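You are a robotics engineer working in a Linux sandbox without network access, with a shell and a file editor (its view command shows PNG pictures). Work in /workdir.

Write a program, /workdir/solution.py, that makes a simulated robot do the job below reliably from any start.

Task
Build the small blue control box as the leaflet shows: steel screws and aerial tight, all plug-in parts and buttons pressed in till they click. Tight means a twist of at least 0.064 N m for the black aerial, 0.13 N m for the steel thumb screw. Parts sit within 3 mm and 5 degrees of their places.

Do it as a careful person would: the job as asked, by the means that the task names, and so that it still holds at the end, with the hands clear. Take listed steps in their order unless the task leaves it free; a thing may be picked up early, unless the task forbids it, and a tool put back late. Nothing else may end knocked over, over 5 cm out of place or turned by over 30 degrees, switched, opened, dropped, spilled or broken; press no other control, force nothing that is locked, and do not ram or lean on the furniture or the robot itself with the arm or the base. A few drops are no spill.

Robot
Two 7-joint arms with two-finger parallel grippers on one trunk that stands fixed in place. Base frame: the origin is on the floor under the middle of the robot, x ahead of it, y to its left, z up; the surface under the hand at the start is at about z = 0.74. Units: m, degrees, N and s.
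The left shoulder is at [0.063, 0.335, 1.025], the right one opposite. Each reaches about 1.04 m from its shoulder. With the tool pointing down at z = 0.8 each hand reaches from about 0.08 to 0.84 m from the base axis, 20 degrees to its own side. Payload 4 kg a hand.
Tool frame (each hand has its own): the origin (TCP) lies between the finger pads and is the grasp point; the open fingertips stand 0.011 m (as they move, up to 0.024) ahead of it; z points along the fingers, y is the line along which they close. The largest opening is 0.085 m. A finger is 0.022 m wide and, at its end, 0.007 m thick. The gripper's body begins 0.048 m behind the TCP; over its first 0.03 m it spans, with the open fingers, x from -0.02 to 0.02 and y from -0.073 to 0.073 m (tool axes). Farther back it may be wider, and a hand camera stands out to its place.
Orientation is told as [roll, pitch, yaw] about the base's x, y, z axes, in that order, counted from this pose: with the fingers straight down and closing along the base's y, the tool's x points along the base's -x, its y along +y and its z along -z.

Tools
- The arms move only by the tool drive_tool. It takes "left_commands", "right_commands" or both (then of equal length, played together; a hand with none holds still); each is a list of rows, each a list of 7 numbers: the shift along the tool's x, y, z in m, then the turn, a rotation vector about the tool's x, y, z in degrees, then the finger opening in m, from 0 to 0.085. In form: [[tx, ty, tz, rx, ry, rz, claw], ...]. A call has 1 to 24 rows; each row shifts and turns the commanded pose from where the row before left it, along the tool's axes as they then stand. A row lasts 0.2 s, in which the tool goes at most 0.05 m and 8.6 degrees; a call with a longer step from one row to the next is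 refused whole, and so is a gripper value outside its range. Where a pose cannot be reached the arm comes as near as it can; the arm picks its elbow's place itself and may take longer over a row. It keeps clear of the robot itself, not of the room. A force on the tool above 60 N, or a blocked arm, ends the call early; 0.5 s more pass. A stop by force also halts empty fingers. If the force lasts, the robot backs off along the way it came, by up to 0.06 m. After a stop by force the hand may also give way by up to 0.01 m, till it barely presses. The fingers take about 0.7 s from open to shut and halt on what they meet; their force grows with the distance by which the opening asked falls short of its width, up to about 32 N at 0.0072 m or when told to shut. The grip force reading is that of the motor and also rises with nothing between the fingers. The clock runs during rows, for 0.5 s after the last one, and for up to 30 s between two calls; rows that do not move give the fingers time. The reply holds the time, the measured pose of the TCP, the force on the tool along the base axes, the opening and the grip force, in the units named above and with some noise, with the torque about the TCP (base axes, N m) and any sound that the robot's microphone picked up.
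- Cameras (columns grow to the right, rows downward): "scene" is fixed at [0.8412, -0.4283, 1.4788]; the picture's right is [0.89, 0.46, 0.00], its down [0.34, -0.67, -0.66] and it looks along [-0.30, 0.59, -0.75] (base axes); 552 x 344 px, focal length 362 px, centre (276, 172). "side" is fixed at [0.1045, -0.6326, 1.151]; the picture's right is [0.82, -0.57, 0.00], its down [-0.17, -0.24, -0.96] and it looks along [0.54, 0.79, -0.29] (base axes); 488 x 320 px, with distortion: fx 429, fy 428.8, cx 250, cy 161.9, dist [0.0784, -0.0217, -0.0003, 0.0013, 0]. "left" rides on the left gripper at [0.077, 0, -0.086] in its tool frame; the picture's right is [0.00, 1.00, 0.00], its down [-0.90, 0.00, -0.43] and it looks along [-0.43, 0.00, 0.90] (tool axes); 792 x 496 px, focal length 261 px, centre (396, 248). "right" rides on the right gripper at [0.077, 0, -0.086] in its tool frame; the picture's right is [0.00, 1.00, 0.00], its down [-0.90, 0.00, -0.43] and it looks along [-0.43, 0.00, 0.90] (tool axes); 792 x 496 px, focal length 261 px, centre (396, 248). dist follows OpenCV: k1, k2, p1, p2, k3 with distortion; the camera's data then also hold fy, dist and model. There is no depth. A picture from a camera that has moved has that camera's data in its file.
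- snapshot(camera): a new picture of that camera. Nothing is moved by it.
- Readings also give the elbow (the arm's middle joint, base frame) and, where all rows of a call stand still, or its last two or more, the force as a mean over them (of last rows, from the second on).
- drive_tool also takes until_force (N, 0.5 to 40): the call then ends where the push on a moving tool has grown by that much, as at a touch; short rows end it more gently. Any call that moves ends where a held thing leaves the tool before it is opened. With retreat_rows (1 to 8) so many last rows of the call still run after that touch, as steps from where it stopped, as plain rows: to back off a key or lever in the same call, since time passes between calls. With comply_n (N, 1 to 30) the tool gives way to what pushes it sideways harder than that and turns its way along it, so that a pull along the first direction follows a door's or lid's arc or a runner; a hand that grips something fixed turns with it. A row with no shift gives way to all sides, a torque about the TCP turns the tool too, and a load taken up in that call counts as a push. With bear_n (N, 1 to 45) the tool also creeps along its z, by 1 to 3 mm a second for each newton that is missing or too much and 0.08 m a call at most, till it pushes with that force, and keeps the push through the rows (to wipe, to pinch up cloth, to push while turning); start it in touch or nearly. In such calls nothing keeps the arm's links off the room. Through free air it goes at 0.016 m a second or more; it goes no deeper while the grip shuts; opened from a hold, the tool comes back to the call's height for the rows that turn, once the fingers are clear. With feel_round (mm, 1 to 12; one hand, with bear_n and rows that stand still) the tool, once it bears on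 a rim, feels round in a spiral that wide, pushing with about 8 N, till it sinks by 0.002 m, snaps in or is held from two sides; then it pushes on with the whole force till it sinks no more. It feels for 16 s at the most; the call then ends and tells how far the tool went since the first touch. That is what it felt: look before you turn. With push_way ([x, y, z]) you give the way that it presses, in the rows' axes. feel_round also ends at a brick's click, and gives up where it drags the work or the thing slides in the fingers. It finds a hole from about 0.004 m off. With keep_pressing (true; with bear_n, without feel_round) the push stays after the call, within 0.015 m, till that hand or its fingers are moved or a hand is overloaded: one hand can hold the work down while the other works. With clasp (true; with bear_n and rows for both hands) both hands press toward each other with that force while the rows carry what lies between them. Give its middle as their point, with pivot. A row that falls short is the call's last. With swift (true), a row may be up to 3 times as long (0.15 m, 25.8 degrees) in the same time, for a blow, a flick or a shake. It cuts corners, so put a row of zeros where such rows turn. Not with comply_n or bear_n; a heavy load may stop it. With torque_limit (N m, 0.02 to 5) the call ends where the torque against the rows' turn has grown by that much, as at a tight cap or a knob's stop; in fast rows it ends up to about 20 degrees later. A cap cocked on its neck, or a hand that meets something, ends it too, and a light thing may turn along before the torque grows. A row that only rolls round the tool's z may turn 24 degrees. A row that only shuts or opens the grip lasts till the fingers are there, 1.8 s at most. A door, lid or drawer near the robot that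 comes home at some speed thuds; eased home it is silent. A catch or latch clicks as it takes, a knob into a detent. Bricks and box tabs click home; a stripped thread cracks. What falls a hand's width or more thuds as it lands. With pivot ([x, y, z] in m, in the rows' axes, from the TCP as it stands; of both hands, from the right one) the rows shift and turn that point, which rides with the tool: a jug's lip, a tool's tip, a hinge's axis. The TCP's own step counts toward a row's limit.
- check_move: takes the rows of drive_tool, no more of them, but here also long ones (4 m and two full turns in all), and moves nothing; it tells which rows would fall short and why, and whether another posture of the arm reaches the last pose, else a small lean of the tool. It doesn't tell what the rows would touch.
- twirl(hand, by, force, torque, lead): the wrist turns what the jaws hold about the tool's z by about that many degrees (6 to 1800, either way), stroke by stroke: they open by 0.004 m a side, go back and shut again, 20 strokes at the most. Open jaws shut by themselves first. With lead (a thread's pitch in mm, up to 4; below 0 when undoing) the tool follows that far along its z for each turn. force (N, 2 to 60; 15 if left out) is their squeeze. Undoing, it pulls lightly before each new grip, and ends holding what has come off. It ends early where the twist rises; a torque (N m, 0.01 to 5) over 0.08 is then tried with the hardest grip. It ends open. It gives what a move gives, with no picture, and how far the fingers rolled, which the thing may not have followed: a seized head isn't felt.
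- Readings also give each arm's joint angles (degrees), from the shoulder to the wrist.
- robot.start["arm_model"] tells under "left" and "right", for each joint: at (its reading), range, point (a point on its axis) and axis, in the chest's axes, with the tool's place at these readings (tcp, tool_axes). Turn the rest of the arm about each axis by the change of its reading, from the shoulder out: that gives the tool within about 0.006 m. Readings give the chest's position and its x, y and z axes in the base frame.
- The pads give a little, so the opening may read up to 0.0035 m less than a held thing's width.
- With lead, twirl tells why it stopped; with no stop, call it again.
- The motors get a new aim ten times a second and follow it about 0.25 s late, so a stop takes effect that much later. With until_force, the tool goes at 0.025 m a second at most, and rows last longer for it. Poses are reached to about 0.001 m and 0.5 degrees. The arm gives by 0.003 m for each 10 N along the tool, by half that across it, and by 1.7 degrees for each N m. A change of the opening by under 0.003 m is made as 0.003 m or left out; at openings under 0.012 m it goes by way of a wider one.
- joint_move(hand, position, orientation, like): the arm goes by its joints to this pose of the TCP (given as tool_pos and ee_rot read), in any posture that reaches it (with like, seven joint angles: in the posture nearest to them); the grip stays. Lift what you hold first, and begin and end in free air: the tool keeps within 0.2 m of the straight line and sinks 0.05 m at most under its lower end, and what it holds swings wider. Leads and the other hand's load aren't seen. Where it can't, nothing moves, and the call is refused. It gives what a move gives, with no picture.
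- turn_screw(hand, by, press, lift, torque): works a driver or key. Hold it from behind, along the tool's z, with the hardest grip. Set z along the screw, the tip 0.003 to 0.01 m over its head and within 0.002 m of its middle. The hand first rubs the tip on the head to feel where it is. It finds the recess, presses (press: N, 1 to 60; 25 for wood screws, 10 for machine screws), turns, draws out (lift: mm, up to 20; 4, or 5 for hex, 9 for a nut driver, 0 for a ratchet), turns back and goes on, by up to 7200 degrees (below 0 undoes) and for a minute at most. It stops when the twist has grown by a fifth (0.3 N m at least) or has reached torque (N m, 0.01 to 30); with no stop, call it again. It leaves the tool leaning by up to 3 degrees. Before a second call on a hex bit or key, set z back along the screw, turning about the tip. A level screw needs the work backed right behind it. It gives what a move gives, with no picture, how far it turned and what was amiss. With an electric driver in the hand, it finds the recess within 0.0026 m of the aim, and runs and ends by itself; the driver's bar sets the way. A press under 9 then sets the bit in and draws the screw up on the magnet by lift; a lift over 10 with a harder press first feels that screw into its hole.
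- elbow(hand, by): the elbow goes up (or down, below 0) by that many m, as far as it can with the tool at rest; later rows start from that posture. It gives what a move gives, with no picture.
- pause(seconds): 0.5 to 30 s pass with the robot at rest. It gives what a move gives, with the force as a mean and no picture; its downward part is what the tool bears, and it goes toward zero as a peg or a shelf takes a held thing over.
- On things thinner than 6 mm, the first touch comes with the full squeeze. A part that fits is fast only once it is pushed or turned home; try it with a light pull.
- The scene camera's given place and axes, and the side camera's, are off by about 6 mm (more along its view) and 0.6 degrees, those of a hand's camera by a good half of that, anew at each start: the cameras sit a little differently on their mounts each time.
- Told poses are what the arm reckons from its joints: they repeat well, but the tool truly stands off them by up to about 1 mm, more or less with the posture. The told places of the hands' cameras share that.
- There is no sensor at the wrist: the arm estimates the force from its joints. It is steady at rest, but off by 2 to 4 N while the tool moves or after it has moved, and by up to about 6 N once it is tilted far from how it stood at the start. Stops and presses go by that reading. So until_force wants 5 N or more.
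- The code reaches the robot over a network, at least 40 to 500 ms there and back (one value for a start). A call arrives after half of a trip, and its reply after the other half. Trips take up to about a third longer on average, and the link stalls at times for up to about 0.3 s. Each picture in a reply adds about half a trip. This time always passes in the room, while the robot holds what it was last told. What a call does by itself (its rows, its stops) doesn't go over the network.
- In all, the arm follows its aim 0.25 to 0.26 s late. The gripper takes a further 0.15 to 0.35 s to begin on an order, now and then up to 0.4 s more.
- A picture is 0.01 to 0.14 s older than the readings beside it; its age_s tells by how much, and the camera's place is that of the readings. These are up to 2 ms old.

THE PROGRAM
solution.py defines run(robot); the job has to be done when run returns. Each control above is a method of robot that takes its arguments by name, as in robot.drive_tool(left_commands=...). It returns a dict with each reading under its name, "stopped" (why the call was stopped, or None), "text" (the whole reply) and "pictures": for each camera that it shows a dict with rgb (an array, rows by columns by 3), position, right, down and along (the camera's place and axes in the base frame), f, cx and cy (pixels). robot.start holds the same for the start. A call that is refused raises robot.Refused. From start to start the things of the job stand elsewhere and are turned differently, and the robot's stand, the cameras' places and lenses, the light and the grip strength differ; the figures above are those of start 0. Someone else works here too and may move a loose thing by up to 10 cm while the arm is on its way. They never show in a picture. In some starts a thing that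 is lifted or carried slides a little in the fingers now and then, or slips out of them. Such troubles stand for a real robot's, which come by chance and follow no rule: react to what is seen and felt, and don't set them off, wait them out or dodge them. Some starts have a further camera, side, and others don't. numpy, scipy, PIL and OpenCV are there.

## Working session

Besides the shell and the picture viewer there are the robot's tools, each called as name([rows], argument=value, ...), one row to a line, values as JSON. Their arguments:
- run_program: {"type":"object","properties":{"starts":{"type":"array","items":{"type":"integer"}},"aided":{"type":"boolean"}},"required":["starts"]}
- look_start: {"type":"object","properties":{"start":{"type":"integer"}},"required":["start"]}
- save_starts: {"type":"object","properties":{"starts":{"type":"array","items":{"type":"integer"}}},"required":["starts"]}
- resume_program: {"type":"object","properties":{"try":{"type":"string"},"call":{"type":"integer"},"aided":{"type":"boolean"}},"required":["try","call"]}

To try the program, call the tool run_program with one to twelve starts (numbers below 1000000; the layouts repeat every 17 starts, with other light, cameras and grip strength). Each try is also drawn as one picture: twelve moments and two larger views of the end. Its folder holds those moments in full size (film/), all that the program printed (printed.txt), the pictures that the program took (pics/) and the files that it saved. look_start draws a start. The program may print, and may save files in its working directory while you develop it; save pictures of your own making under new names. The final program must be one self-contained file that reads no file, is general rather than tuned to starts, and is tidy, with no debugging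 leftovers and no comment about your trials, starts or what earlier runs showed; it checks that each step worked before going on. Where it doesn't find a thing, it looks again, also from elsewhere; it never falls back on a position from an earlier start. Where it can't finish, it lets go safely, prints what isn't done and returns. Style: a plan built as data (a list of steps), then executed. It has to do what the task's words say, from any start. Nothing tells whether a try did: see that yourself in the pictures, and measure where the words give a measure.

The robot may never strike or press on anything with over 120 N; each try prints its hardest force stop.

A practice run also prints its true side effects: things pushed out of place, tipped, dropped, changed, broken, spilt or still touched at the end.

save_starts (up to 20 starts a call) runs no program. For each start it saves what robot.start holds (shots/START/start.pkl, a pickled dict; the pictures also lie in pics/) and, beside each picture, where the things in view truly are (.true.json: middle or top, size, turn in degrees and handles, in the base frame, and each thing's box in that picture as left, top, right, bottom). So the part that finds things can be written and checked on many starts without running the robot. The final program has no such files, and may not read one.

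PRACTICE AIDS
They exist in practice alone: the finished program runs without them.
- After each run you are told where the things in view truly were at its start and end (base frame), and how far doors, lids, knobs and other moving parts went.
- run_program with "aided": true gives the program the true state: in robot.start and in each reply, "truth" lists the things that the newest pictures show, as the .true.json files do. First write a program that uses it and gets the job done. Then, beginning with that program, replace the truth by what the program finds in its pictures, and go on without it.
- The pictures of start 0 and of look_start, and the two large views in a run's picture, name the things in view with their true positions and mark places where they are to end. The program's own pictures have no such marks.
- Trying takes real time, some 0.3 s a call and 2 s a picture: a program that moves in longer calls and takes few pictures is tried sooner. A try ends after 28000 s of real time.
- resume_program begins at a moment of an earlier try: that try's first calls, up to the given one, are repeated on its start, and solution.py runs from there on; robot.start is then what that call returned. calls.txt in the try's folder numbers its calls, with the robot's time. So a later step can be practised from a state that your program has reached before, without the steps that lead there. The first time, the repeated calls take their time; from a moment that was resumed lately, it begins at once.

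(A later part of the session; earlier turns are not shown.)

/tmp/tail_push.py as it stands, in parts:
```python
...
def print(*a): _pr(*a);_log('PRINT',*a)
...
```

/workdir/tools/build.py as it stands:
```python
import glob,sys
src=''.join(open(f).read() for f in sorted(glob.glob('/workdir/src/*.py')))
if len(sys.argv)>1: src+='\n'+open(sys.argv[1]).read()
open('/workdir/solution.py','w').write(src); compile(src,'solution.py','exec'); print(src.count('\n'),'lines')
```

```bash
cd /workdir; sed -n '/STEP battery/,/STEP lid/p' runs/043_start96/log.txt | cut -c1-150 | head -30; ls runs/043_start96/v1[12]* runs/043_start96/v18*; sed -n '118,127p' runs/043_start96/calls.txt | cut -c1-260; ls runs/043_start96/pics | sed -n '20,40p' | tr '\n' ' '
```

```text
[112 206] STEP battery
[112 206]  take battery left w 22 lean 20 at (867 295 754) cost 15.9
[118 220]   measure battery 0.83 err(0.2 -0.9 0.0 0.1) tilt 0
[125 231]     drive_tool {} z 837.0 gap 0.0 F (-0.6 -0.4 1.0) | stopped in row 4: the held thing left the tool
[126 233] TROUBLE in take the battery slipped out of the fingers score 0.83
[126 233] PRINT battery: the battery slipped out of the fingers
[168 286] stock: missing []
[168 286]  hunt battery
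[183 335]   near (866 295 754) 0.53 ('(853 297 754)', 'tilt 0', 'err(0.7 -1.4 0.0 -0.4) tilt 0')
[183 335]  take battery left w 22.4 lean 20 at (853 297 754) cost 11.1
[188 368]   measure battery 0.87 err(0.6 -1.6 0.0 -0.4) tilt 0
[195 378]     drive_tool {} z 843.9 gap 0.0 F (-0.2 0.4 1.4) | stopped in row 4: the held thing left the tool
[196 380] TROUBLE in take the battery slipped out of the fingers score 0.87
[196 380] PRINT battery: the battery slipped out of the fingers
[237 430] stock: missing []
[237 430]  hunt battery
[252 479]   near (852 296 754) 0.56 ('(830 303 754)', 'tilt 0', 'err(0.3 -0.5 0.0 0.0) tilt 0')
[252 479]  take battery left w 22.4 lean 10 at (830 303 754) cost 8.7
[257 519]   measure battery 0.89 err(0.1 -0.6 0.0 0.2) tilt 0
[264 529]   gap 22.0 force 41
[264 529]   put at (452 12 740) tilt 0
[269 537]   load (-0.0 0.8 -0.0) (0.0 -0.0 -0.0) gap 22.0 0.85 err(-0.7 -0.8 0.4 -0.1) tilt 0
[271 543]   let go, height 0.6
[273 546]  hunt battery
[286 583]   near (452 12 754) 0.52 ('(452 12 754)', 'tilt 0', 'err(-0.3 -1.1 0.0 0.1) tilt 0')
[286 583]  take battery right w 50.0 lean 0 at (452 12 754) cost 10.6
[290 608]   measure battery 0.87 err(-0.9 -0.0 0.0 0.3) tilt 0
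[297 618]   gap 49.9 force 41
[300 622]   load (0.2 -0.1 0.0) (-0.0 0.0 0.1) gap 49.9 0.69 err(-0.8 0.4 -0.5 0.2) tilt 0
[300 622]   measure box 0.74 err(-1.3 0.0 0.0 0.0) tilt 0
runs/043_start96/v118_battery.pkl
runs/043_start96/v180_ring.pkl
runs/043_start96/v183_ring.pkl
runs/043_start96/v188_battery.pkl
118 220.1 s snapshot
119 222.0 s drive_tool
120 223.1 s drive_tool
121 226.1 s drive_tool
122 228.3 s drive_tool
123 229.4 s pause
124 229.6 s snapshot
125 231.1 s drive_tool
126 233.2 s pause
127 234.4 s drive_tool
025_left.png 029_left.json 029_left.png 032_left.json 032_left.png 037_right.json 037_right.png 041_right.json 041_right.png 044_right.json 044_right.png 048_right.json 048_right.png 054_left.json 054_left.png 061_left.json 061_left.png 066_left.json 066_left.png 070_left.json 070_left.png 
```

```bash
cd /workdir; python3 - <<'E'
import cv2,numpy as np
ims=[cv2.imread(f'runs/043_start96/pics/{n}_left.png') for n in ('118','124','194','263')]
cv2.imwrite('view/b96.png',np.vstack([np.hstack([i[100:,130:660] for i in ims[:2]]),np.hstack([i[100:,130:660] for i in ims[2:]])]))
E
```

```text
[ WARN:0@0.012] global loadsave.cpp:275 findDecoder imread_('runs/043_start96/pics/118_left.png'): can't open/read file: check file path/integrity
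[ WARN:0@0.012] global loadsave.cpp:275 findDecoder imread_('runs/043_start96/pics/124_left.png'): can't open/read file: check file path/integrity
[ WARN:0@0.012] global loadsave.cpp:275 findDecoder imread_('runs/043_start96/pics/194_left.png'): can't open/read file: check file path/integrity
[ WARN:0@0.012] global loadsave.cpp:275 findDecoder imread_('runs/043_start96/pics/263_left.png'): can't open/read file: check file path/integrity
Traceback (most recent call last):
  File "<stdin>", line 3, in <module>
TypeError: 'NoneType' object is not subscriptable
```

View /workdir/view/b96.png

```text
The path /workdir/view/b96.png does not exist. Please provide a valid path.
```

```bash
cd /workdir; ls runs/043_start96/pics | grep png | tr '\n' ' ' | cut -c1-900; grep -c snapshot runs/043_start96/calls.txt; grep -n snapshot runs/043_start96/calls.txt | sed -n '20,30p' | tr '\n' ' '
```

```text
000_left.png 000_right.png 000_scene.png 000_side.png 008_left.png 011_left.png 015_left.png 018_left.png 022_left.png 025_left.png 029_left.png 032_left.png 037_right.png 041_right.png 044_right.png 048_right.png 054_left.png 061_left.png 066_left.png 070_left.png 079_left.png 084_right.png 091_right.png 096_right.png 101_right.png 112_left.png 119_left.png 123_left.png 128_left.png 142_left.png 149_left.png 159_left.png 162_left.png 165_left.png 169_left.png 172_left.png 175_left.png 178_left.png 182_left.png 187_right.png 190_right.png 194_right.png 197_right.png 202_left.png 205_left.png 211_left.png 214_left.png 220_left.png 227_left.png 236_left.png 239_left.png 243_left.png 246_left.png 249_left.png 252_left.png 255_left.png 258_left.png 263_right.png 266_right.png 269_right.png 272_right.png 277_left.png 280_left.png 286_left.png 289_left.png 295_left.png 301_left.png 308_left.pn
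171
79:79 150.9 s snapshot 83:83 155.3 s snapshot 92:92 175.4 s snapshot 98:98 184.5 s snapshot 102:102 189.8 s snapshot 106:106 194.4 s snapshot 118:118 220.1 s snapshot 124:124 229.6 s snapshot 133:133 243.6 s snapshot 136:136 247.1 s snapshot 139:139 251.0 s snapshot 
```

```bash
cd /workdir; python3 - <<'E'
import cv2,numpy as np,glob
calls=[int(l.split()[0]) for l in open('runs/043_start96/calls.txt') if 'snapshot' in l]
pics=sorted(f for f in glob.glob('runs/043_start96/pics/*.png') if '/000_' not in f)
print(len(calls),len(pics));m=dict(zip(calls,pics))
ims=[cv2.imread(m[n]) for n in (118,124,194,263)];print([m[n] for n in (118,124,194,263)])
cv2.imwrite('view/b96.png',np.vstack([np.hstack([i[100:,130:660] for i in ims[:2]]),np.hstack([i[100:,130:660] for i in ims[2:]])]))
E
```

```text
171 171
['runs/043_start96/pics/142_left.png', 'runs/043_start96/pics/149_left.png', 'runs/043_start96/pics/227_left.png', 'runs/043_start96/pics/301_left.png']
```

View /workdir/view/b96.png

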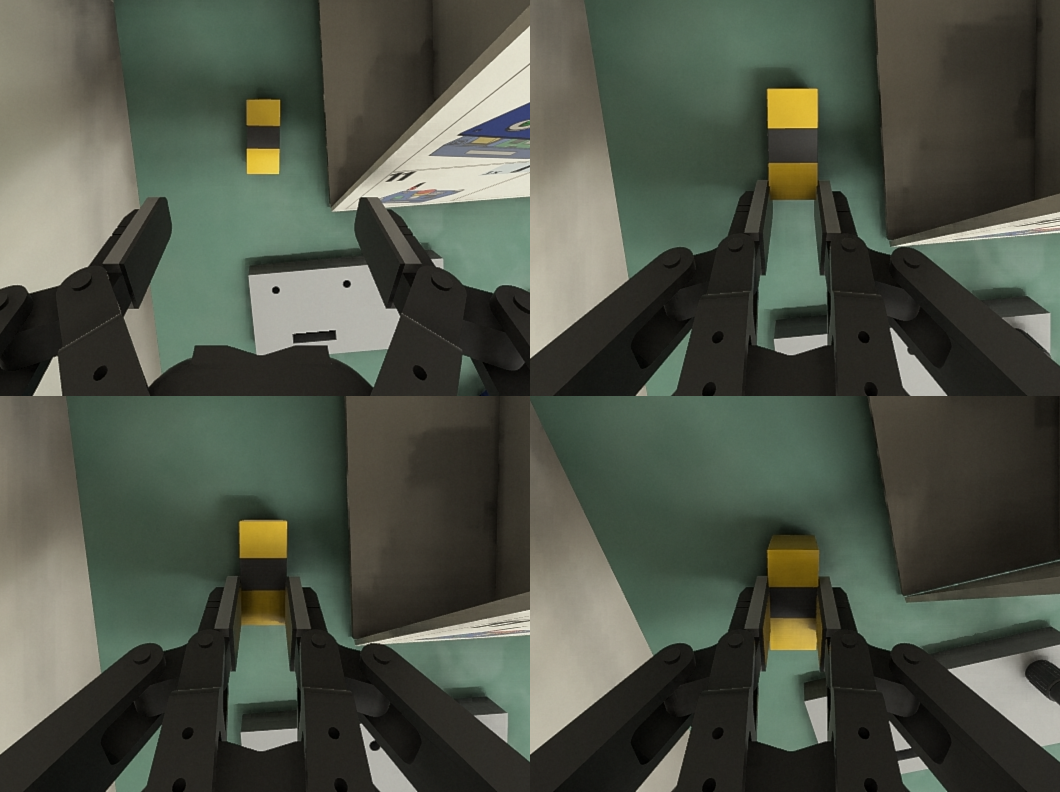

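```bash
cd /workdir; python3 tools/build.py; cp solution.py /tmp/final_v1.py; ls runs | sed 's/.*start//' | sort -n | uniq | tail -8 | tr '\n' ' '; tail -32 solution.py
```

```text
1887 lines
89 90 91 92 93 94 95 96                 for side, arm in self.arms.items():
                    self.travel(arm, PARKS[side])
                return


# ---------------------------------------------------------------- the job

PLAN = [
    (Builder.set_out, 'box'),
    (Builder.lay_in, 'board'),
    (Builder.snap_in, 'relay', 22),
    (Builder.snap_in, 'card', 16),
    (Builder.snap_in, 'battery', 20),
    (Builder.lay_in, 'lid'),
    (Builder.screw_in, 'first screw', 0.145, 0.19),
    (Builder.screw_in, 'second screw', 0.145, 0.19),
    (Builder.snap_in, 'tile', 24),
    (Builder.snap_in, 'green button', 16),
    (Builder.snap_in, 'white button', 16),
    (Builder.snap_in, 'black button', 16),
    (Builder.snap_in, 'mushroom', 16),
    (Builder.screw_in, 'aerial', 0.085, 0.11),
]


def run(robot):
    builder = Builder(robot)
    for index, step in enumerate(PLAN):
        if not builder.carry_out(*step):
            print('Not done:', ', '.join(step[1] for step in PLAN[index:]))
            break
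    builder.withdraw()
```

run_program(starts=[100,101,102,103,104,105,106,107,108,109,110,111])

```text
start 100: the program ran to its end; ended at 1823 s after 757 calls; force stops 0; side effects: none; picture: runs/044_start100/film.png
truly, at the start (base frame, m): blue control box middle [0.711, 0.1, 0.762], turned -4.0 degrees; circuit board middle [0.457, 0.223, 0.75], turned 12.0 degrees; blue box lid middle [0.745, -0.087, 0.756], turned -107.0 degrees; orange relay middle [0.465, 0.066, 0.753], turned 153.0 degrees; radio card middle [0.74, 0.308, 0.759], turned -93.0 degrees; battery pack middle [0.667, 0.341, 0.754], turned 86.0 degrees; steel thumb screw middle [0.766, 0.424, 0.752], turned -125.0 degrees; steel thumb screw middle [0.632, 0.383, 0.752], turned 46.0 degrees; marker tile middle [0.681, 0.206, 0.747], turned -44.0 degrees; green run button middle [0.473, 0.133, 0.747], turned -126.0 degrees; white home button middle [0.448, -0.145, 0.747], turned 90.0 degrees; black grip button middle [0.567, -0.127, 0.747], turned 13.0 degrees; red stop mushroom middle [0.561, -0.074, 0.754], turned 90.0 degrees; black aerial middle [0.777, 0.223, 0.791], turned -93.0 degrees; board rest middle [0.58, 0.275, 0.746], turned -90.0 degrees; brass pinion middle [0.575, -0.295, 0.75], turned -90.0 degrees
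truly, at the end (base frame, m): blue control box middle [0.661, 0.093, 0.762], turned 56.0 degrees; circuit board middle [0.674, 0.104, 0.762], turned 57.0 degrees; blue box lid middle [0.661, 0.093, 0.794], turned 57.0 degrees; orange relay middle [0.694, 0.12, 0.77], turned -123.0 degrees; radio card middle [0.65, 0.114, 0.769], turned -123.0 degrees; battery pack middle [0.627, 0.053, 0.76], turned 56.0 degrees; steel thumb screw middle [0.662, 0.175, 0.79], turned -42.0 degrees; steel thumb screw middle [0.66, 0.011, 0.79], turned -12.0 degrees; marker tile middle [0.668, 0.133, 0.796], turned 57.0 degrees; green run button middle [0.667, 0.051, 0.8], turned -129.0 degrees; white home button middle [0.691, 0.088, 0.8], turned 116.0 degrees; black grip button middle [0.715, 0.125, 0.8], turned 40.0 degrees; red stop mushroom middle [0.644, 0.1, 0.816], turned 101.0 degrees; black aerial middle [0.598, 0.063, 0.829], turned -105.0 degrees; marker plate middle [0.545, -0.452, 0.774], turned -90.0 degrees; marker plate holder middle [0.545, -0.452, 0.747], turned -90.0 degrees
first screw: the first screw is not where it was

start 101: the program ran to its end; ended at 1416 s after 598 calls; force stops 0; side effects: none; picture: runs/044_start101/film.png
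truly, at the start (base frame, m): blue control box middle [0.604, 0.07, 0.762], turned -86.0 degrees; circuit board middle [0.469, 0.081, 0.75], turned -116.0 degrees; blue box lid middle [0.685, -0.21, 0.756], turned -85.0 degrees; orange relay middle [0.466, 0.26, 0.753], turned 137.0 degrees; radio card middle [0.686, 0.291, 0.759], turned -84.0 degrees; battery pack middle [0.565, 0.288, 0.754], turned 106.0 degrees; steel thumb screw middle [0.788, 0.308, 0.752], turned 47.0 degrees; steel thumb screw middle [0.669, -0.053, 0.752], turned -168.0 degrees; marker tile middle [0.473, -0.003, 0.747], turned -67.0 degrees; green run button middle [0.723, 0.116, 0.747], turned -110.0 degrees; white home button middle [0.52, -0.091, 0.747], turned -60.0 degrees; black grip button middle [0.581, -0.162, 0.747], turned 22.0 degrees; red stop mushroom middle [0.513, -0.221, 0.754], turned 167.0 degrees; black aerial middle [0.737, 0.213, 0.791], turned -84.0 degrees; board rest middle [0.53, 0.225, 0.746], turned -90.0 degrees; small parts holder middle [0.709, 0.265, 0.751], turned -84.0 degrees
truly, at the end (base frame, m): blue control box middle [0.595, 0.073, 0.762], turned -94.0 degrees; circuit board middle [0.59, 0.058, 0.762], turned -94.0 degrees; blue box lid middle [0.595, 0.073, 0.794], turned -94.0 degrees; orange relay middle [0.58, 0.033, 0.77], turned 86.0 degrees; radio card middle [0.615, 0.06, 0.769], turned -94.0 degrees; battery pack middle [0.604, 0.125, 0.76], turned 86.0 degrees; steel thumb screw middle [0.633, 0.001, 0.79], turned -20.0 degrees; steel thumb screw middle [0.556, 0.145, 0.79], turned 169.0 degrees; marker tile middle [0.608, 0.035, 0.796], turned -94.0 degrees; green run button middle [0.569, 0.107, 0.8], turned -114.0 degrees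; white home button middle [0.566, 0.063, 0.8], turned -50.0 degrees; black grip button middle [0.563, 0.019, 0.8], turned 33.0 degrees; red stop mushroom middle [0.613, 0.076, 0.816], turned -167.0 degrees; black aerial middle [0.635, 0.13, 0.829], turned -101.0 degrees; marker plate middle [0.495, -0.502, 0.774], turned -90.0 degrees; gripper motor middle [0.525, -0.42, 0.764], turned -82.0 degrees

start 102: the program ran to its end; ended at 2006 s after 701 calls; force stops 0; side effects: none; picture: runs/044_start102/film.png
truly, at the start (base frame, m): blue control box middle [0.6, 0.059, 0.762], turned -88.0 degrees; circuit board middle [0.435, 0.255, 0.75], turned 138.0 degrees; blue box lid middle [0.622, -0.136, 0.756], turned -91.0 degrees; orange relay middle [0.408, 0.013, 0.753], turned -117.0 degrees; radio card middle [0.694, 0.285, 0.759], turned -95.0 degrees; battery pack middle [0.455, 0.112, 0.754], turned -77.0 degrees; steel thumb screw middle [0.522, 0.33, 0.752], turned -149.0 degrees; steel thumb screw middle [0.633, 0.369, 0.752], turned 15.0 degrees; marker tile middle [0.737, 0.082, 0.747], turned -90.0 degrees; green run button middle [0.515, -0.066, 0.747], turned -106.0 degrees; white home button middle [0.695, -0.023, 0.747], turned -151.0 degrees; black grip button middle [0.459, 0.172, 0.747], turned -23.0 degrees; red stop mushroom middle [0.495, 0.016, 0.754], turned -73.0 degrees; black aerial middle [0.729, 0.199, 0.791], turned -95.0 degrees; board rest middle [0.53, 0.225, 0.746], turned -90.0 degrees; brass pinion middle [0.525, -0.345, 0.75], turned -90.0 degrees
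truly, at the end (base frame, m): blue control box middle [0.594, 0.061, 0.762], turned -92.0 degrees; circuit board middle [0.59, 0.045, 0.762], turned -92.0 degrees; blue box lid middle [0.594, 0.061, 0.794], turned -93.0 degrees; orange relay middle [0.581, 0.02, 0.77], turned -92.0 degrees; radio card middle [0.615, 0.048, 0.769], turned -92.0 degrees; battery pack middle [0.602, 0.113, 0.76], turned -92.0 degrees; steel thumb screw middle [0.635, -0.01, 0.79], turned 147.0 degrees; steel thumb screw middle [0.553, 0.132, 0.79], turned -30.0 degrees; marker tile middle [0.609, 0.024, 0.796], turned -93.0 degrees; green run button middle [0.568, 0.095, 0.8], turned -94.0 degrees; white home button middle [0.566, 0.051, 0.8], turned -139.0 degrees; black grip button middle [0.564, 0.007, 0.8], turned -41.0 degrees; red stop mushroom middle [0.613, 0.064, 0.816], turned -61.0 degrees; black aerial middle [0.633, 0.12, 0.829], turned -94.0 degrees; brass pinion middle [0.525, -0.345, 0.75], turned -90.0 degrees; board rest middle [0.53, 0.225, 0.746], turned -90.0 degrees

start 103: the program ran to its end; ended at 1988 s after 694 calls; force stops 0; side effects: none; picture: runs/044_start103/film.png
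truly, at the start (base frame, m): blue control box middle [0.605, 0.06, 0.762], turned -90.0 degrees; circuit board middle [0.529, 0.217, 0.762], turned 23.0 degrees; blue box lid middle [0.426, 0.027, 0.756], turned -8.0 degrees; orange relay middle [0.421, 0.245, 0.753], turned -136.0 degrees; radio card middle [0.659, 0.277, 0.759], turned -93.0 degrees; battery pack middle [0.793, 0.343, 0.754], turned -57.0 degrees; steel thumb screw middle [0.733, -0.005, 0.752], turned 22.0 degrees; steel thumb screw middle [0.756, 0.187, 0.752], turned 105.0 degrees; marker tile middle [0.714, 0.061, 0.747], turned -78.0 degrees; green run button middle [0.728, 0.12, 0.747], turned 91.0 degrees; white home button middle [0.687, -0.076, 0.747], turned -66.0 degrees; black grip button middle [0.505, -0.151, 0.747], turned 5.0 degrees; red stop mushroom middle [0.416, -0.114, 0.754], turned -26.0 degrees; black aerial middle [0.696, 0.192, 0.791], turned -93.0 degrees; board rest middle [0.5, 0.232, 0.746], turned -113.0 degrees; small parts holder middle [0.678, 0.248, 0.751], turned -93.0 degrees
truly, at the end (base frame, m): blue control box middle [0.599, 0.064, 0.762], turned -95.0 degrees; circuit board middle [0.593, 0.048, 0.762], turned -95.0 degrees; blue box lid middle [0.599, 0.064, 0.794], turned -95.0 degrees; orange relay middle [0.583, 0.024, 0.77], turned -95.0 degrees; radio card middle [0.618, 0.05, 0.769], turned -95.0 degrees; battery pack middle [0.609, 0.115, 0.76], turned -95.0 degrees; steel thumb screw middle [0.636, -0.009, 0.79], turned -15.0 degrees; steel thumb screw middle [0.561, 0.137, 0.79], turned 70.0 degrees; marker tile middle [0.611, 0.025, 0.796], turned -95.0 degrees; green run button middle [0.574, 0.098, 0.8], turned 85.0 degrees; white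 home button middle [0.57, 0.054, 0.8], turned -41.0 degrees; black grip button middle [0.566, 0.01, 0.8], turned 14.0 degrees; red stop mushroom middle [0.617, 0.066, 0.816], turned -1.0 degrees; black aerial middle [0.64, 0.12, 0.829], turned -91.0 degrees; marker plate middle [0.495, -0.502, 0.774], turned -90.0 degrees; gripper motor middle [0.525, -0.42, 0.764], turned -82.0 degrees

start 104: the program ran to its end; ended at 1876 s after 778 calls; force stops 0; side effects: none; picture: runs/044_start104/film.png
truly, at the start (base frame, m): blue control box middle [0.674, 0.165, 0.762], turned -94.0 degrees; circuit board middle [0.513, 0.162, 0.75], turned -65.0 degrees; blue box lid middle [0.711, -0.026, 0.756], turned -80.0 degrees; orange relay middle [0.523, 0.263, 0.753], turned -112.0 degrees; radio card middle [0.733, 0.38, 0.759], turned -101.0 degrees; battery pack middle [0.794, 0.165, 0.754], turned -26.0 degrees; steel thumb screw middle [0.581, 0.471, 0.752], turned -127.0 degrees; steel thumb screw middle [0.554, 0.388, 0.752], turned -83.0 degrees; marker tile middle [0.609, -0.122, 0.747], turned -133.0 degrees; green run button middle [0.555, -0.012, 0.747], turned 30.0 degrees; white home button middle [0.786, 0.222, 0.747], turned 98.0 degrees; black grip button middle [0.767, -0.165, 0.747], turned -34.0 degrees; red stop mushroom middle [0.475, -0.127, 0.754], turned -11.0 degrees; black aerial middle [0.759, 0.29, 0.791], turned -101.0 degrees; board rest middle [0.58, 0.325, 0.746], turned -90.0 degrees; brass pinion middle [0.575, -0.245, 0.75], turned -90.0 degrees
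truly, at the end (base frame, m): blue control box middle [0.668, 0.17, 0.762], turned -94.0 degrees; circuit board middle [0.663, 0.154, 0.762], turned -94.0 degrees; blue box lid middle [0.668, 0.17, 0.794], turned -94.0 degrees; orange relay middle [0.653, 0.13, 0.77], turned -94.0 degrees; radio card middle [0.688, 0.156, 0.769], turned -94.0 degrees; battery pack middle [0.678, 0.222, 0.76], turned 86.0 degrees; steel thumb screw middle [0.707, 0.098, 0.79], turned -147.0 degrees; steel thumb screw middle [0.629, 0.242, 0.79], turned -127.0 degrees; marker tile middle [0.681, 0.132, 0.796], turned -94.0 degrees; green run button middle [0.643, 0.204, 0.8], turned 56.0 degrees; white home button middle [0.639, 0.16, 0.8], turned 94.0 degrees; black grip button middle [0.636, 0.116, 0.8], turned 75.0 degrees; red stop mushroom middle [0.687, 0.172, 0.816], turned 14.0 degrees; black aerial middle [0.709, 0.227, 0.829], turned -105.0 degrees; marker plate middle [0.545, -0.402, 0.774], turned -90.0 degrees; marker plate holder middle [0.545, -0.402, 0.747], turned -90.0 degrees
battery: the fingers did not close on the battery
battery: the battery slipped out of the fingers
black button: the black button slipped out of the fingers

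start 105: the program ran to its end; ended at 1814 s after 693 calls; force stops 0; side effects: none; picture: runs/044_start105/film.png
truly, at the start (base frame, m): blue control box middle [0.684, 0.019, 0.762], turned 176.0 degrees; circuit board middle [0.406, 0.214, 0.75], turned -94.0 degrees; blue box lid middle [0.495, -0.195, 0.756], turned -6.0 degrees; orange relay middle [0.537, 0.037, 0.753], turned -31.0 degrees; radio card middle [0.645, 0.283, 0.759], turned -116.0 degrees; battery pack middle [0.468, 0.318, 0.754], turned -136.0 degrees; steel thumb screw middle [0.739, 0.368, 0.752], turned 24.0 degrees; steel thumb screw middle [0.477, 0.107, 0.752], turned 180.0 degrees; marker tile middle [0.483, -0.037, 0.747], turned -103.0 degrees; green run button middle [0.496, -0.095, 0.747], turned -97.0 degrees; white home button middle [0.413, 0.031, 0.747], turned 11.0 degrees; black grip button middle [0.674, 0.119, 0.747], turned 94.0 degrees; red stop mushroom middle [0.661, -0.113, 0.754], turned -84.0 degrees; black aerial middle [0.647, 0.19, 0.791], turned -116.0 degrees; brass pinion middle [0.525, -0.345, 0.75], turned -90.0 degrees; toothed jaw middle [0.601, -0.357, 0.773], turned -85.0 degrees
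truly, at the end (base frame, m): blue control box middle [0.646, 0.022, 0.762], turned -96.0 degrees; circuit board middle [0.641, 0.006, 0.762], turned -96.0 degrees; blue box lid middle [0.646, 0.022, 0.794], turned -96.0 degrees; orange relay middle [0.63, -0.018, 0.77], turned -96.0 degrees; radio card middle [0.666, 0.008, 0.769], turned -95.0 degrees; battery pack middle [0.657, 0.073, 0.76], turned -96.0 degrees; steel thumb screw middle [0.683, -0.051, 0.79], turned -71.0 degrees; steel thumb screw middle [0.609, 0.095, 0.79], turned 146.0 degrees; marker tile middle [0.659, -0.017, 0.796], turned -96.0 degrees; green run button middle [0.622, 0.057, 0.8], turned -72.0 degrees; white home button middle [0.617, 0.013, 0.8], turned 20.0 degrees; black grip button middle [0.613, -0.031, 0.8], turned 76.0 degrees; red stop mushroom middle [0.665, 0.024, 0.816], turned -75.0 degrees; black aerial middle [0.688, 0.078, 0.829], turned -145.0 degrees; gripper motor middle [0.525, -0.42, 0.764], turned -82.0 degrees; brass pinion middle [0.525, -0.345, 0.75], turned -90.0 degrees
box: the box came down on something

start 106: the program ran to its end; ended at 1542 s after 663 calls; force stops 0; side effects: none; picture: runs/044_start106/film.png
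truly, at the start (base frame, m): blue control box middle [0.738, 0.147, 0.762], turned 89.0 degrees; circuit board middle [0.521, 0.254, 0.75], turned -39.0 degrees; blue box lid middle [0.775, -0.075, 0.756], turned -73.0 degrees; orange relay middle [0.611, 0.121, 0.753], turned 127.0 degrees; radio card middle [0.773, 0.414, 0.759], turned -101.0 degrees; battery pack middle [0.657, 0.442, 0.754], turned -31.0 degrees; steel thumb screw middle [0.569, 0.117, 0.752], turned 55.0 degrees; steel thumb screw middle [0.742, 0.262, 0.752], turned 126.0 degrees; marker tile middle [0.583, 0.007, 0.747], turned -153.0 degrees; green run button middle [0.506, -0.087, 0.747], turned -177.0 degrees; white home button middle [0.614, 0.233, 0.747], turned -23.0 degrees; black grip button middle [0.556, 0.064, 0.747], turned -158.0 degrees; red stop mushroom middle [0.616, -0.179, 0.754], turned -118.0 degrees; black aerial middle [0.798, 0.324, 0.791], turned -101.0 degrees; brass pinion middle [0.625, -0.245, 0.75], turned -90.0 degrees; gripper motor middle [0.625, -0.32, 0.764], turned -82.0 degrees
truly, at the end (base frame, m): blue control box middle [0.47, 0.119, 0.762], turned 55.0 degrees; circuit board middle [0.483, 0.13, 0.762], turned 55.0 degrees; blue box lid middle [0.47, 0.119, 0.794], turned 55.0 degrees; orange relay middle [0.504, 0.146, 0.77], turned 54.0 degrees; radio card middle [0.461, 0.141, 0.769], turned -125.0 degrees; battery pack middle [0.435, 0.08, 0.76], turned -125.0 degrees; steel thumb screw middle [0.466, 0.037, 0.79], turned 5.0 degrees; steel thumb screw middle [0.475, 0.201, 0.79], turned 45.0 degrees; marker tile middle [0.479, 0.159, 0.796], turned 55.0 degrees; green run button middle [0.475, 0.077, 0.8], turned -168.0 degrees; white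 home button middle [0.5, 0.113, 0.8], turned -35.0 degrees; black grip button middle [0.526, 0.149, 0.8], turned -148.0 degrees; red stop mushroom middle [0.453, 0.126, 0.816], turned -93.0 degrees; black aerial middle [0.406, 0.091, 0.829], turned -136.0 degrees; marker plate middle [0.595, -0.402, 0.774], turned -90.0 degrees; marker plate holder middle [0.595, -0.402, 0.747], turned -90.0 degrees
tile: the tile is not where it was

start 107: the program ran to its end; ended at 1509 s after 611 calls; force stops 0; side effects: none; picture: runs/044_start107/film.png
truly, at the start (base frame, m): blue control box middle [0.675, 0.02, 0.762], turned -81.0 degrees; circuit board middle [0.452, -0.043, 0.75], turned -124.0 degrees; blue box lid middle [0.645, -0.189, 0.756], turned -69.0 degrees; orange relay middle [0.463, 0.08, 0.753], turned 127.0 degrees; radio card middle [0.741, 0.264, 0.759], turned -85.0 degrees; battery pack middle [0.571, 0.151, 0.754], turned -26.0 degrees; steel thumb screw middle [0.647, 0.293, 0.752], turned 84.0 degrees; steel thumb screw middle [0.477, 0.232, 0.752], turned -30.0 degrees; marker tile middle [0.792, 0.029, 0.747], turned -39.0 degrees; green run button middle [0.509, -0.014, 0.747], turned -178.0 degrees; white home button middle [0.651, 0.147, 0.747], turned 5.0 degrees; black grip button middle [0.513, -0.279, 0.747], turned -91.0 degrees; red stop mushroom middle [0.786, -0.061, 0.754], turned -41.0 degrees; black aerial middle [0.791, 0.185, 0.791], turned -85.0 degrees; brass pinion middle [0.575, -0.345, 0.75], turned -90.0 degrees; toothed jaw middle [0.651, -0.357, 0.773], turned -85.0 degrees
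truly, at the end (base frame, m): blue control box middle [0.647, 0.014, 0.762], turned -96.0 degrees; circuit board middle [0.642, -0.002, 0.762], turned -96.0 degrees; blue box lid middle [0.647, 0.014, 0.794], turned -96.0 degrees; orange relay middle [0.631, -0.026, 0.77], turned 85.0 degrees; radio card middle [0.667, -0.001, 0.769], turned -96.0 degrees; battery pack middle [0.659, 0.065, 0.76], turned -96.0 degrees; steel thumb screw middle [0.611, 0.087, 0.79], turned 36.0 degrees; steel thumb screw middle [0.683, -0.059, 0.79], turned -140.0 degrees; marker tile middle [0.659, -0.025, 0.796], turned -96.0 degrees; green run button middle [0.623, 0.049, 0.8], turned -170.0 degrees; white home button middle [0.618, 0.005, 0.8], turned -2.0 degrees; black grip button middle [0.613, -0.039, 0.8], turned -67.0 degrees; red stop mushroom middle [0.666, 0.016, 0.816], turned -32.0 degrees; black aerial middle [0.69, 0.069, 0.829], turned -87.0 degrees; marker plate middle [0.545, -0.502, 0.774], turned -90.0 degrees; gripper motor middle [0.575, -0.42, 0.764], turned -82.0 degrees

start 108: the program ran to its end; ended at 1480 s after 603 calls; force stops 0; side effects: none; picture: runs/044_start108/film.png
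truly, at the start (base frame, m): blue control box middle [0.402, 0.055, 0.762], turned -92.0 degrees; circuit board middle [0.465, 0.357, 0.75], turned -91.0 degrees; blue box lid middle [0.598, -0.229, 0.756], turned 1.0 degrees; orange relay middle [0.546, -0.044, 0.753], turned -79.0 degrees; radio card middle [0.673, 0.293, 0.759], turned -93.0 degrees; battery pack middle [0.591, 0.065, 0.754], turned -23.0 degrees; steel thumb screw middle [0.512, 0.155, 0.752], turned -95.0 degrees; steel thumb screw middle [0.462, 0.257, 0.752], turned 145.0 degrees; marker tile middle [0.601, 0.24, 0.747], turned 176.0 degrees; green run button middle [0.38, -0.197, 0.747], turned -139.0 degrees; white home button middle [0.441, -0.105, 0.747], turned 42.0 degrees; black grip button middle [0.575, -0.139, 0.747], turned 157.0 degrees; red stop mushroom middle [0.708, -0.039, 0.754], turned 158.0 degrees; black aerial middle [0.71, 0.208, 0.791], turned -93.0 degrees; brass pinion middle [0.525, -0.345, 0.75], turned -90.0 degrees; board rest middle [0.53, 0.225, 0.746], turned -90.0 degrees
truly, at the end (base frame, m): blue control box middle [0.392, 0.057, 0.762], turned -100.0 degrees; circuit board middle [0.385, 0.042, 0.762], turned -100.0 degrees; blue box lid middle [0.392, 0.058, 0.794], turned -100.0 degrees; orange relay middle [0.373, 0.019, 0.77], turned -100.0 degrees; radio card middle [0.41, 0.042, 0.769], turned -100.0 degrees; battery pack middle [0.407, 0.107, 0.76], turned -100.0 degrees; steel thumb screw middle [0.36, 0.133, 0.79], turned -128.0 degrees; steel thumb screw middle [0.423, -0.018, 0.79], turned 74.0 degrees; marker tile middle [0.401, 0.018, 0.796], turned -101.0 degrees; green run button middle [0.37, 0.094, 0.8], turned -104.0 degrees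; white home button middle [0.362, 0.051, 0.8], turned 62.0 degrees; black grip button middle [0.354, 0.007, 0.8], turned -168.0 degrees; red stop mushroom middle [0.41, 0.058, 0.816], turned 163.0 degrees; black aerial middle [0.438, 0.11, 0.829], turned -119.0 degrees; marker plate middle [0.495, -0.502, 0.774], turned -90.0 degrees; gripper motor middle [0.525, -0.42, 0.764], turned -82.0 degrees

start 109: the program ran to its end; ended at 1832 s after 689 calls; force stops 0; side effects: none; picture: runs/044_start109/film.png
truly, at the start (base frame, m): blue control box middle [0.697, 0.054, 0.762], turned 120.0 degrees; circuit board middle [0.422, 0.011, 0.75], turned -171.0 degrees; blue box lid middle [0.639, -0.181, 0.756], turned -68.0 degrees; orange relay middle [0.617, 0.225, 0.753], turned -15.0 degrees; radio card middle [0.719, 0.28, 0.759], turned -100.0 degrees; battery pack middle [0.424, 0.209, 0.754], turned -105.0 degrees; steel thumb screw middle [0.581, -0.04, 0.752], turned -7.0 degrees; steel thumb screw middle [0.434, 0.146, 0.752], turned 171.0 degrees; marker tile middle [0.548, 0.13, 0.747], turned 149.0 degrees; green run button middle [0.498, 0.047, 0.747], turned 104.0 degrees; white home button middle [0.553, 0.035, 0.747], turned -15.0 degrees; black grip button middle [0.446, -0.067, 0.747], turned -166.0 degrees; red stop mushroom middle [0.494, -0.145, 0.754], turned -139.0 degrees; black aerial middle [0.747, 0.191, 0.791], turned -100.0 degrees; board rest middle [0.53, 0.225, 0.746], turned -90.0 degrees; brass pinion middle [0.525, -0.345, 0.75], turned -90.0 degrees
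truly, at the end (base frame, m): blue control box middle [0.641, 0.065, 0.762], turned 69.0 degrees; circuit board middle [0.651, 0.078, 0.762], turned 69.0 degrees; blue box lid middle [0.641, 0.065, 0.794], turned 69.0 degrees; orange relay middle [0.667, 0.099, 0.77], turned -111.0 degrees; battery pack middle [0.617, 0.018, 0.76], turned -111.0 degrees; steel thumb screw middle [0.658, -0.015, 0.79], turned -40.0 degrees; steel thumb screw middle [0.625, 0.145, 0.79], turned 118.0 degrees; marker tile middle [0.639, 0.106, 0.796], turned 69.0 degrees; green run button middle [0.656, 0.026, 0.8], turned 113.0 degrees; white home button middle [0.672, 0.067, 0.8], turned -6.0 degrees; black grip button middle [0.687, 0.108, 0.8], turned -141.0 degrees; red stop mushroom middle [0.623, 0.068, 0.816], turned -114.0 degrees; black aerial middle [0.586, 0.022, 0.829], turned -117.0 degrees; marker plate middle [0.495, -0.502, 0.774], turned -90.0 degrees; gripper motor middle [0.525, -0.42, 0.764], turned -82.0 degrees; brass pinion middle [0.525, -0.345, 0.75], turned -90.0 degrees
battery: the fingers did not close on the battery

start 110: the program ran to its end; ended at 1844 s after 721 calls; force stops 0; side effects: none; picture: runs/044_start110/film.png
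truly, at the start (base frame, m): blue control box middle [0.661, 0.06, 0.762], turned 91.0 degrees; circuit board middle [0.484, 0.294, 0.759], turned 28.0 degrees; blue box lid middle [0.692, -0.139, 0.756], turned -93.0 degrees; orange relay middle [0.582, 0.355, 0.753], turned 21.0 degrees; radio card middle [0.676, 0.301, 0.759], turned -93.0 degrees; battery pack middle [0.381, 0.248, 0.754], turned -43.0 degrees; steel thumb screw middle [0.51, 0.153, 0.752], turned 104.0 degrees; steel thumb screw middle [0.541, 0.045, 0.752], turned -10.0 degrees; marker tile middle [0.554, -0.115, 0.747], turned -119.0 degrees; green run button middle [0.549, -0.205, 0.747], turned 131.0 degrees; white home button middle [0.524, -0.041, 0.747], turned 3.0 degrees; black grip button middle [0.382, 0.001, 0.747], turned -179.0 degrees; red stop mushroom middle [0.434, -0.082, 0.754], turned -118.0 degrees; black aerial middle [0.715, 0.216, 0.791], turned -93.0 degrees; board rest middle [0.51, 0.245, 0.746], turned -100.0 degrees; brass pinion middle [0.525, -0.345, 0.75], turned -90.0 degrees
truly, at the end (base frame, m): blue control box middle [0.645, 0.058, 0.762], turned 67.0 degrees; circuit board middle [0.655, 0.072, 0.762], turned 67.0 degrees; blue box lid middle [0.645, 0.058, 0.794], turned 67.0 degrees; orange relay middle [0.672, 0.092, 0.77], turned 68.0 degrees; radio card middle [0.631, 0.078, 0.769], turned -112.0 degrees; battery pack middle [0.62, 0.012, 0.76], turned -113.0 degrees; steel thumb screw middle [0.66, -0.022, 0.79], turned -90.0 degrees; steel thumb screw middle [0.631, 0.139, 0.79], turned -62.0 degrees; marker tile middle [0.645, 0.098, 0.796], turned 68.0 degrees; green run button middle [0.659, 0.018, 0.8], turned 154.0 degrees; white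 home button middle [0.676, 0.059, 0.8], turned 26.0 degrees; black grip button middle [0.693, 0.099, 0.8], turned -157.0 degrees; red stop mushroom middle [0.627, 0.061, 0.816], turned -96.0 degrees; black aerial middle [0.589, 0.017, 0.829], turned -114.0 degrees; brass pinion middle [0.525, -0.345, 0.75], turned -90.0 degrees; board rest middle [0.51, 0.245, 0.746], turned -100.0 degrees
second screw: the second screw slipped out of the fingers

start 111: the program ran to its end; ended at 1495 s after 598 calls; force stops 0; side effects: none; picture: runs/044_start111/film.png
truly, at the start (base frame, m): blue control box middle [0.567, 0.075, 0.762], turned -174.0 degrees; circuit board middle [0.729, 0.008, 0.75], turned 14.0 degrees; blue box lid middle [0.675, -0.161, 0.756], turned -101.0 degrees; orange relay middle [0.464, 0.181, 0.753], turned -16.0 degrees; radio card middle [0.692, 0.244, 0.759], turned -87.0 degrees; battery pack middle [0.607, 0.341, 0.754], turned 3.0 degrees; steel thumb screw middle [0.683, 0.097, 0.752], turned 27.0 degrees; steel thumb screw middle [0.641, 0.192, 0.752], turned -90.0 degrees; marker tile middle [0.417, 0.053, 0.747], turned 134.0 degrees; green run button middle [0.731, 0.108, 0.747], turned -128.0 degrees; white home button middle [0.488, -0.096, 0.747], turned -161.0 degrees; black grip button middle [0.506, -0.168, 0.747], turned 37.0 degrees; red stop mushroom middle [0.562, -0.149, 0.754], turned -5.0 degrees; black aerial middle [0.739, 0.163, 0.791], turned -87.0 degrees; brass pinion middle [0.525, -0.345, 0.75], turned -90.0 degrees; toothed jaw middle [0.601, -0.357, 0.773], turned -85.0 degrees
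truly, at the end (base frame, m): blue control box middle [0.559, 0.094, 0.762], turned -176.0 degrees; circuit board middle [0.543, 0.097, 0.762], turned -176.0 degrees; blue box lid middle [0.559, 0.093, 0.794], turned -176.0 degrees; orange relay middle [0.517, 0.103, 0.77], turned 4.0 degrees; radio card middle [0.548, 0.072, 0.769], turned -176.0 degrees; battery pack middle [0.611, 0.091, 0.76], turned 4.0 degrees; steel thumb screw middle [0.493, 0.046, 0.79], turned 14.0 degrees; steel thumb screw middle [0.625, 0.142, 0.79], turned -117.0 degrees; marker tile middle [0.523, 0.075, 0.796], turned -176.0 degrees; green run button middle [0.589, 0.123, 0.8], turned -123.0 degrees; white home button middle [0.545, 0.121, 0.8], turned -142.0 degrees; black grip button middle [0.501, 0.118, 0.8], turned 71.0 degrees; red stop mushroom middle [0.564, 0.076, 0.816], turned 14.0 degrees; black aerial middle [0.621, 0.061, 0.829], turned -92.0 degrees; marker plate middle [0.495, -0.502, 0.774], turned -90.0 degrees; gripper motor middle [0.525, -0.42, 0.764], turned -82.0 degrees
```

```bash
cd /workdir; cat > /tmp/chk.py <<'E'
import numpy as np
# box, board, lid, relay, card, battery, screw, screw, tile, green, white, black, mushroom, aerial : x y yaw
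D={
100:"661 93 56,674 104 57,661 93 57,694 120 -123,650 114 -123,627 53 56,662 175,660 11,668 133 57,667 51,691 88,715 125,644 100,598 63",
101:"595 73 -94,590 58 -94,595 73 -94,580 33 86,615 60 -94,604 125 86,633 1,556 145,608 35 -94,569 107,566 63,563 19,613 76,635 130",
102:"594 61 -92,590 45 -92,594 61 -93,581 20 -92,615 48 -92,602 113 -92,635 -10,553 132,609 24 -93,568 95,566 51,564 7,613 64,633 120",
103:"599 64 -95,593 48 -95,599 64 -95,583 24 -95,618 50 -95,609 115 -95,636 -9,561 137,611 25 -95,574 98,570 54,566 10,617 66,640 120",
104:"668 170 -94,663 154 -94,668 170 -94,653 130 -94,688 156 -94,678 222 86,707 98,629 242,681 132 -94,643 204,639 160,636 116,687 172,709 227",
105:"646 22 -96,641 6 -96,646 22 -96,630 -18 -96,666 8 -95,657 73 -96,683 -51,609 95,659 -17 -96,622 57,617 13,613 -31,665 24,688 78",
106:"470 119 55,483 130 55,470 119 55,504 146 54,461 141 -125,435 80 -125,466 37,475 201,479 159 55,475 77,500 113,526 149,453 126,406 91",
107:"647 14 -96,642 -2 -96,647 14 -96,631 -26 85,667 -1 -96,659 65 -96,611 87,683 -59,659 -25 -96,623 49,618 5,613 -39,666 16,690 69",
108:"392 57 -100,385 42 -100,392 58 -100,373 19 -100,410 42 -100,407 107 -100,360 133,423 -18,401 18 -101,370 94,362 51,354 7,410 58,438 110",
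109:"641 65 69,651 78 69,641 65 69,667 99 -111,,617 18 -111,658 -15,625 145,639 106 69,656 26,672 67,687 108,623 68,586 22",
110:"645 58 67,655 72 67,645 58 67,672 92 68,631 78 -112,620 12 -113,660 -22,631 139,645 98 68,659 18,676 59,693 99,627 61,589 17",
111:"559 94 -176,543 97 -176,559 93 -176,517 103 4,548 72 -176,611 91 4,493 46,625 142,523 75 -176,589 123,545 121,501 118,564 76,621 61"}
S=[(0,0,360),(16,-4,360),(0,0,360),(41,-12,180),(13,21,180),(-52,6,180),(69,44,0),(69,44,0),(37,16,360),(-32,-28,0),(12,-28,0),(56,-28,0),(-4,18,0),(-60,36,0)]
for s,d in D.items():
    P=[list(map(float,p.split())) for p in d.split(',')];a=np.radians(P[0][2]);R=np.array([[np.cos(a),-np.sin(a)],[np.sin(a),np.cos(a)]]);e=[];t=[]
    for k,(p,q) in enumerate(zip(P,S)):
        if not p: continue
        l=(np.array(p[:2])-P[0][:2])@R
        e.append(np.linalg.norm((abs(l) if k in(6,7) else l)-q[:2]))
        if q[2]: t.append(abs((p[2]-P[0][2]+q[2]/2)%q[2]-q[2]/2))
    print(s,'max mm %.1f max deg %.0f'%(max(e),max(t)),len(e))
E
python3 /tmp/chk.py; cmp solution.py /tmp/final_v1.py && echo same; for s in 100 101 102 103 104 105 106 107 108 109 110 111; do grep -c 'Not done' runs/044_start$s/printed.txt; done | tr '\n' ' '; head -3 runs/044_start109/calls.txt; ls runs/044_start109 runs/044_start109/film
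```

```text
100 max mm 1.7 max deg 1 14
101 max mm 1.4 max deg 0 14
102 max mm 1.4 max deg 1 14
103 max mm 1.1 max deg 0 14
104 max mm 1.1 max deg 0 14
105 max mm 1.2 max deg 1 14
106 max mm 1.5 max deg 1 14
107 max mm 1.3 max deg 1 14
108 max mm 1.5 max deg 1 14
109 max mm 1.0 max deg 0 13
110 max mm 1.6 max deg 1 14
111 max mm 1.3 max deg 0 14
same
0 0 0 0 0 0 0 0 0 0 0 0 1 1.7 s drive_tool
2 2.7 s drive_tool
3 10.3 s joint_move
runs/044_start109:
calls.txt
film
film.png
pics
printed.txt
solution.py

runs/044_start109/film:
00_0s.png
01_44s.png
02_124s.png
03_187s.png
04_265s.png
05_419s.png
06_586s.png
07_922s.png
08_1092s.png
09_1290s.png
10_1592s.png
11_1832s.png
```

View /workdir/runs/044_start106/film.png

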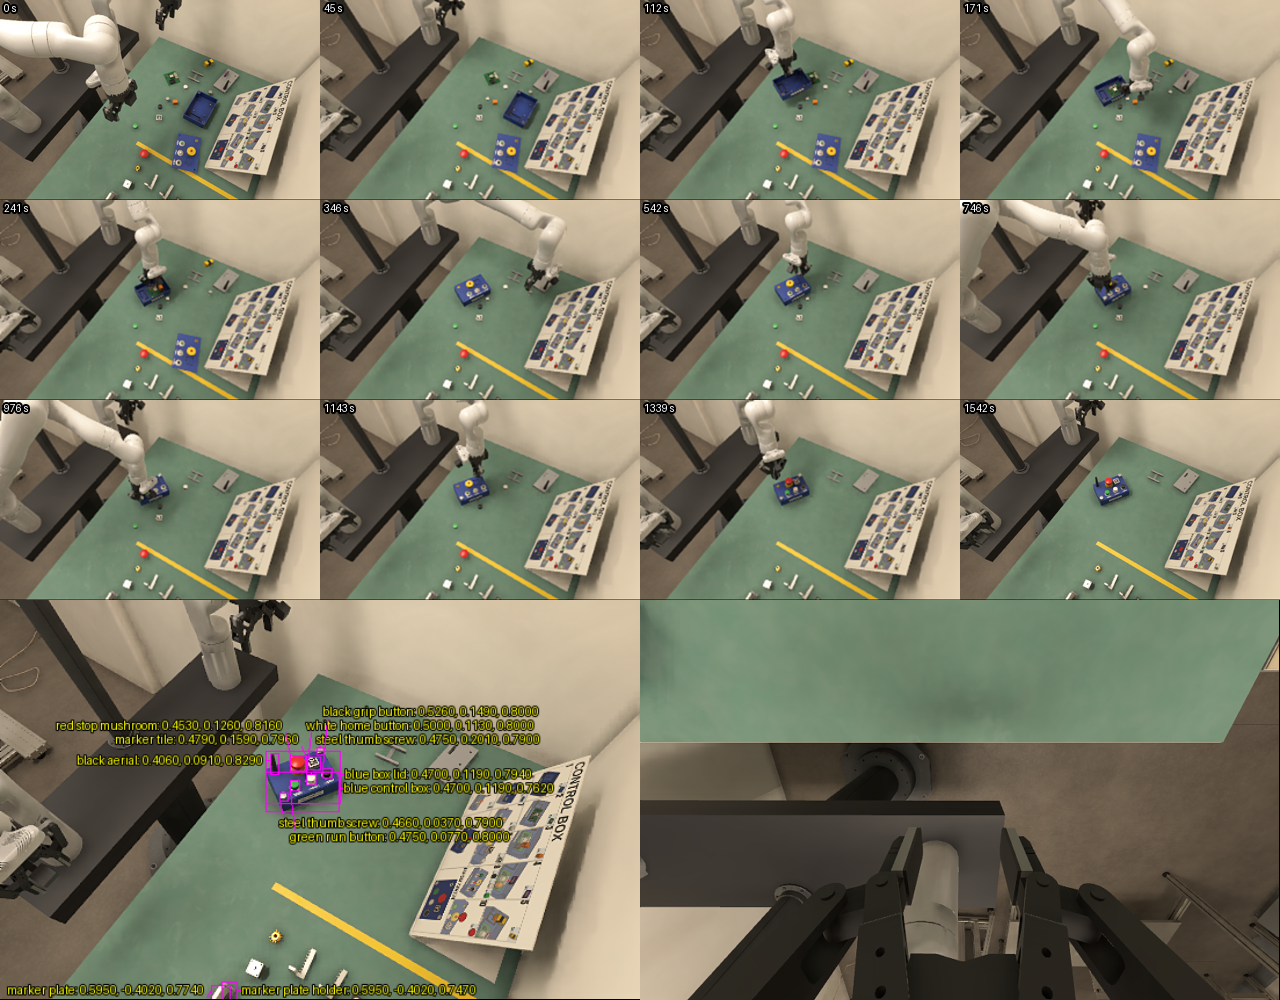

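```bash
cd /workdir; cat > tools/picat.py <<'E'
"""picat.py RUN t0 t1 step out : hand pictures between two robot times"""
import cv2,numpy as np,glob,sys
d='/workdir/runs/'+sys.argv[1]
calls=[(int(l.split()[0]),float(l.split()[1])) for l in open(d+'/calls.txt') if 'snapshot' in l]
pics=sorted((f for f in glob.glob(d+'/pics/*.png') if '/000_' not in f),key=lambda f:int(f.split('/')[-1].split('_')[0]))
ims=[]
for (n,t),f in list(zip(calls,pics)):
    if float(sys.argv[2])<=t<=float(sys.argv[3]):
        i=cv2.resize(cv2.imread(f),None,fx=.48,fy=.48,interpolation=cv2.INTER_AREA);cv2.putText(i,f'{n} {t:.0f}s',(4,16),0,.5,(0,255,255),1);ims.append(i)
ims=ims[::int(sys.argv[4])][:12];ims+=[ims[0]*0]*(-len(ims)%4)
cv2.imwrite(f'/workdir/view/{sys.argv[5]}.png',np.vstack([np.hstack(ims[i:i+4]) for i in range(0,len(ims),4)]))
E
python3 tools/picat.py 044_start105 55 100 1 a105; sed -n '38,62p' runs/044_start105/calls.txt | tr '\n' ';'; python3 tools/picat.py 044_start109 205 440 3 a109
```

```text
38 65.0 s joint_move;39 66.3 s pause;40 66.6 s snapshot;41 99.2 s joint_move;42 104.3 s joint_move;43 105.6 s pause;44 105.9 s snapshot;45 108.3 s drive_tool;46 109.5 s drive_tool;47 112.6 s drive_tool;48 114.0 s drive_tool;49 115.3 s pause;50 115.6 s snapshot;51 117.5 s drive_tool;52 123.7 s joint_move;53 125.0 s pause;54 125.3 s snapshot;55 128.7 s drive_tool;56 131.0 s drive_tool;57 132.9 s drive_tool;58 134.2 s drive_tool;59 135.8 s drive_tool;60 136.8 s drive_tool;61 137.8 s drive_tool;62 138.9 s joint_move;
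```

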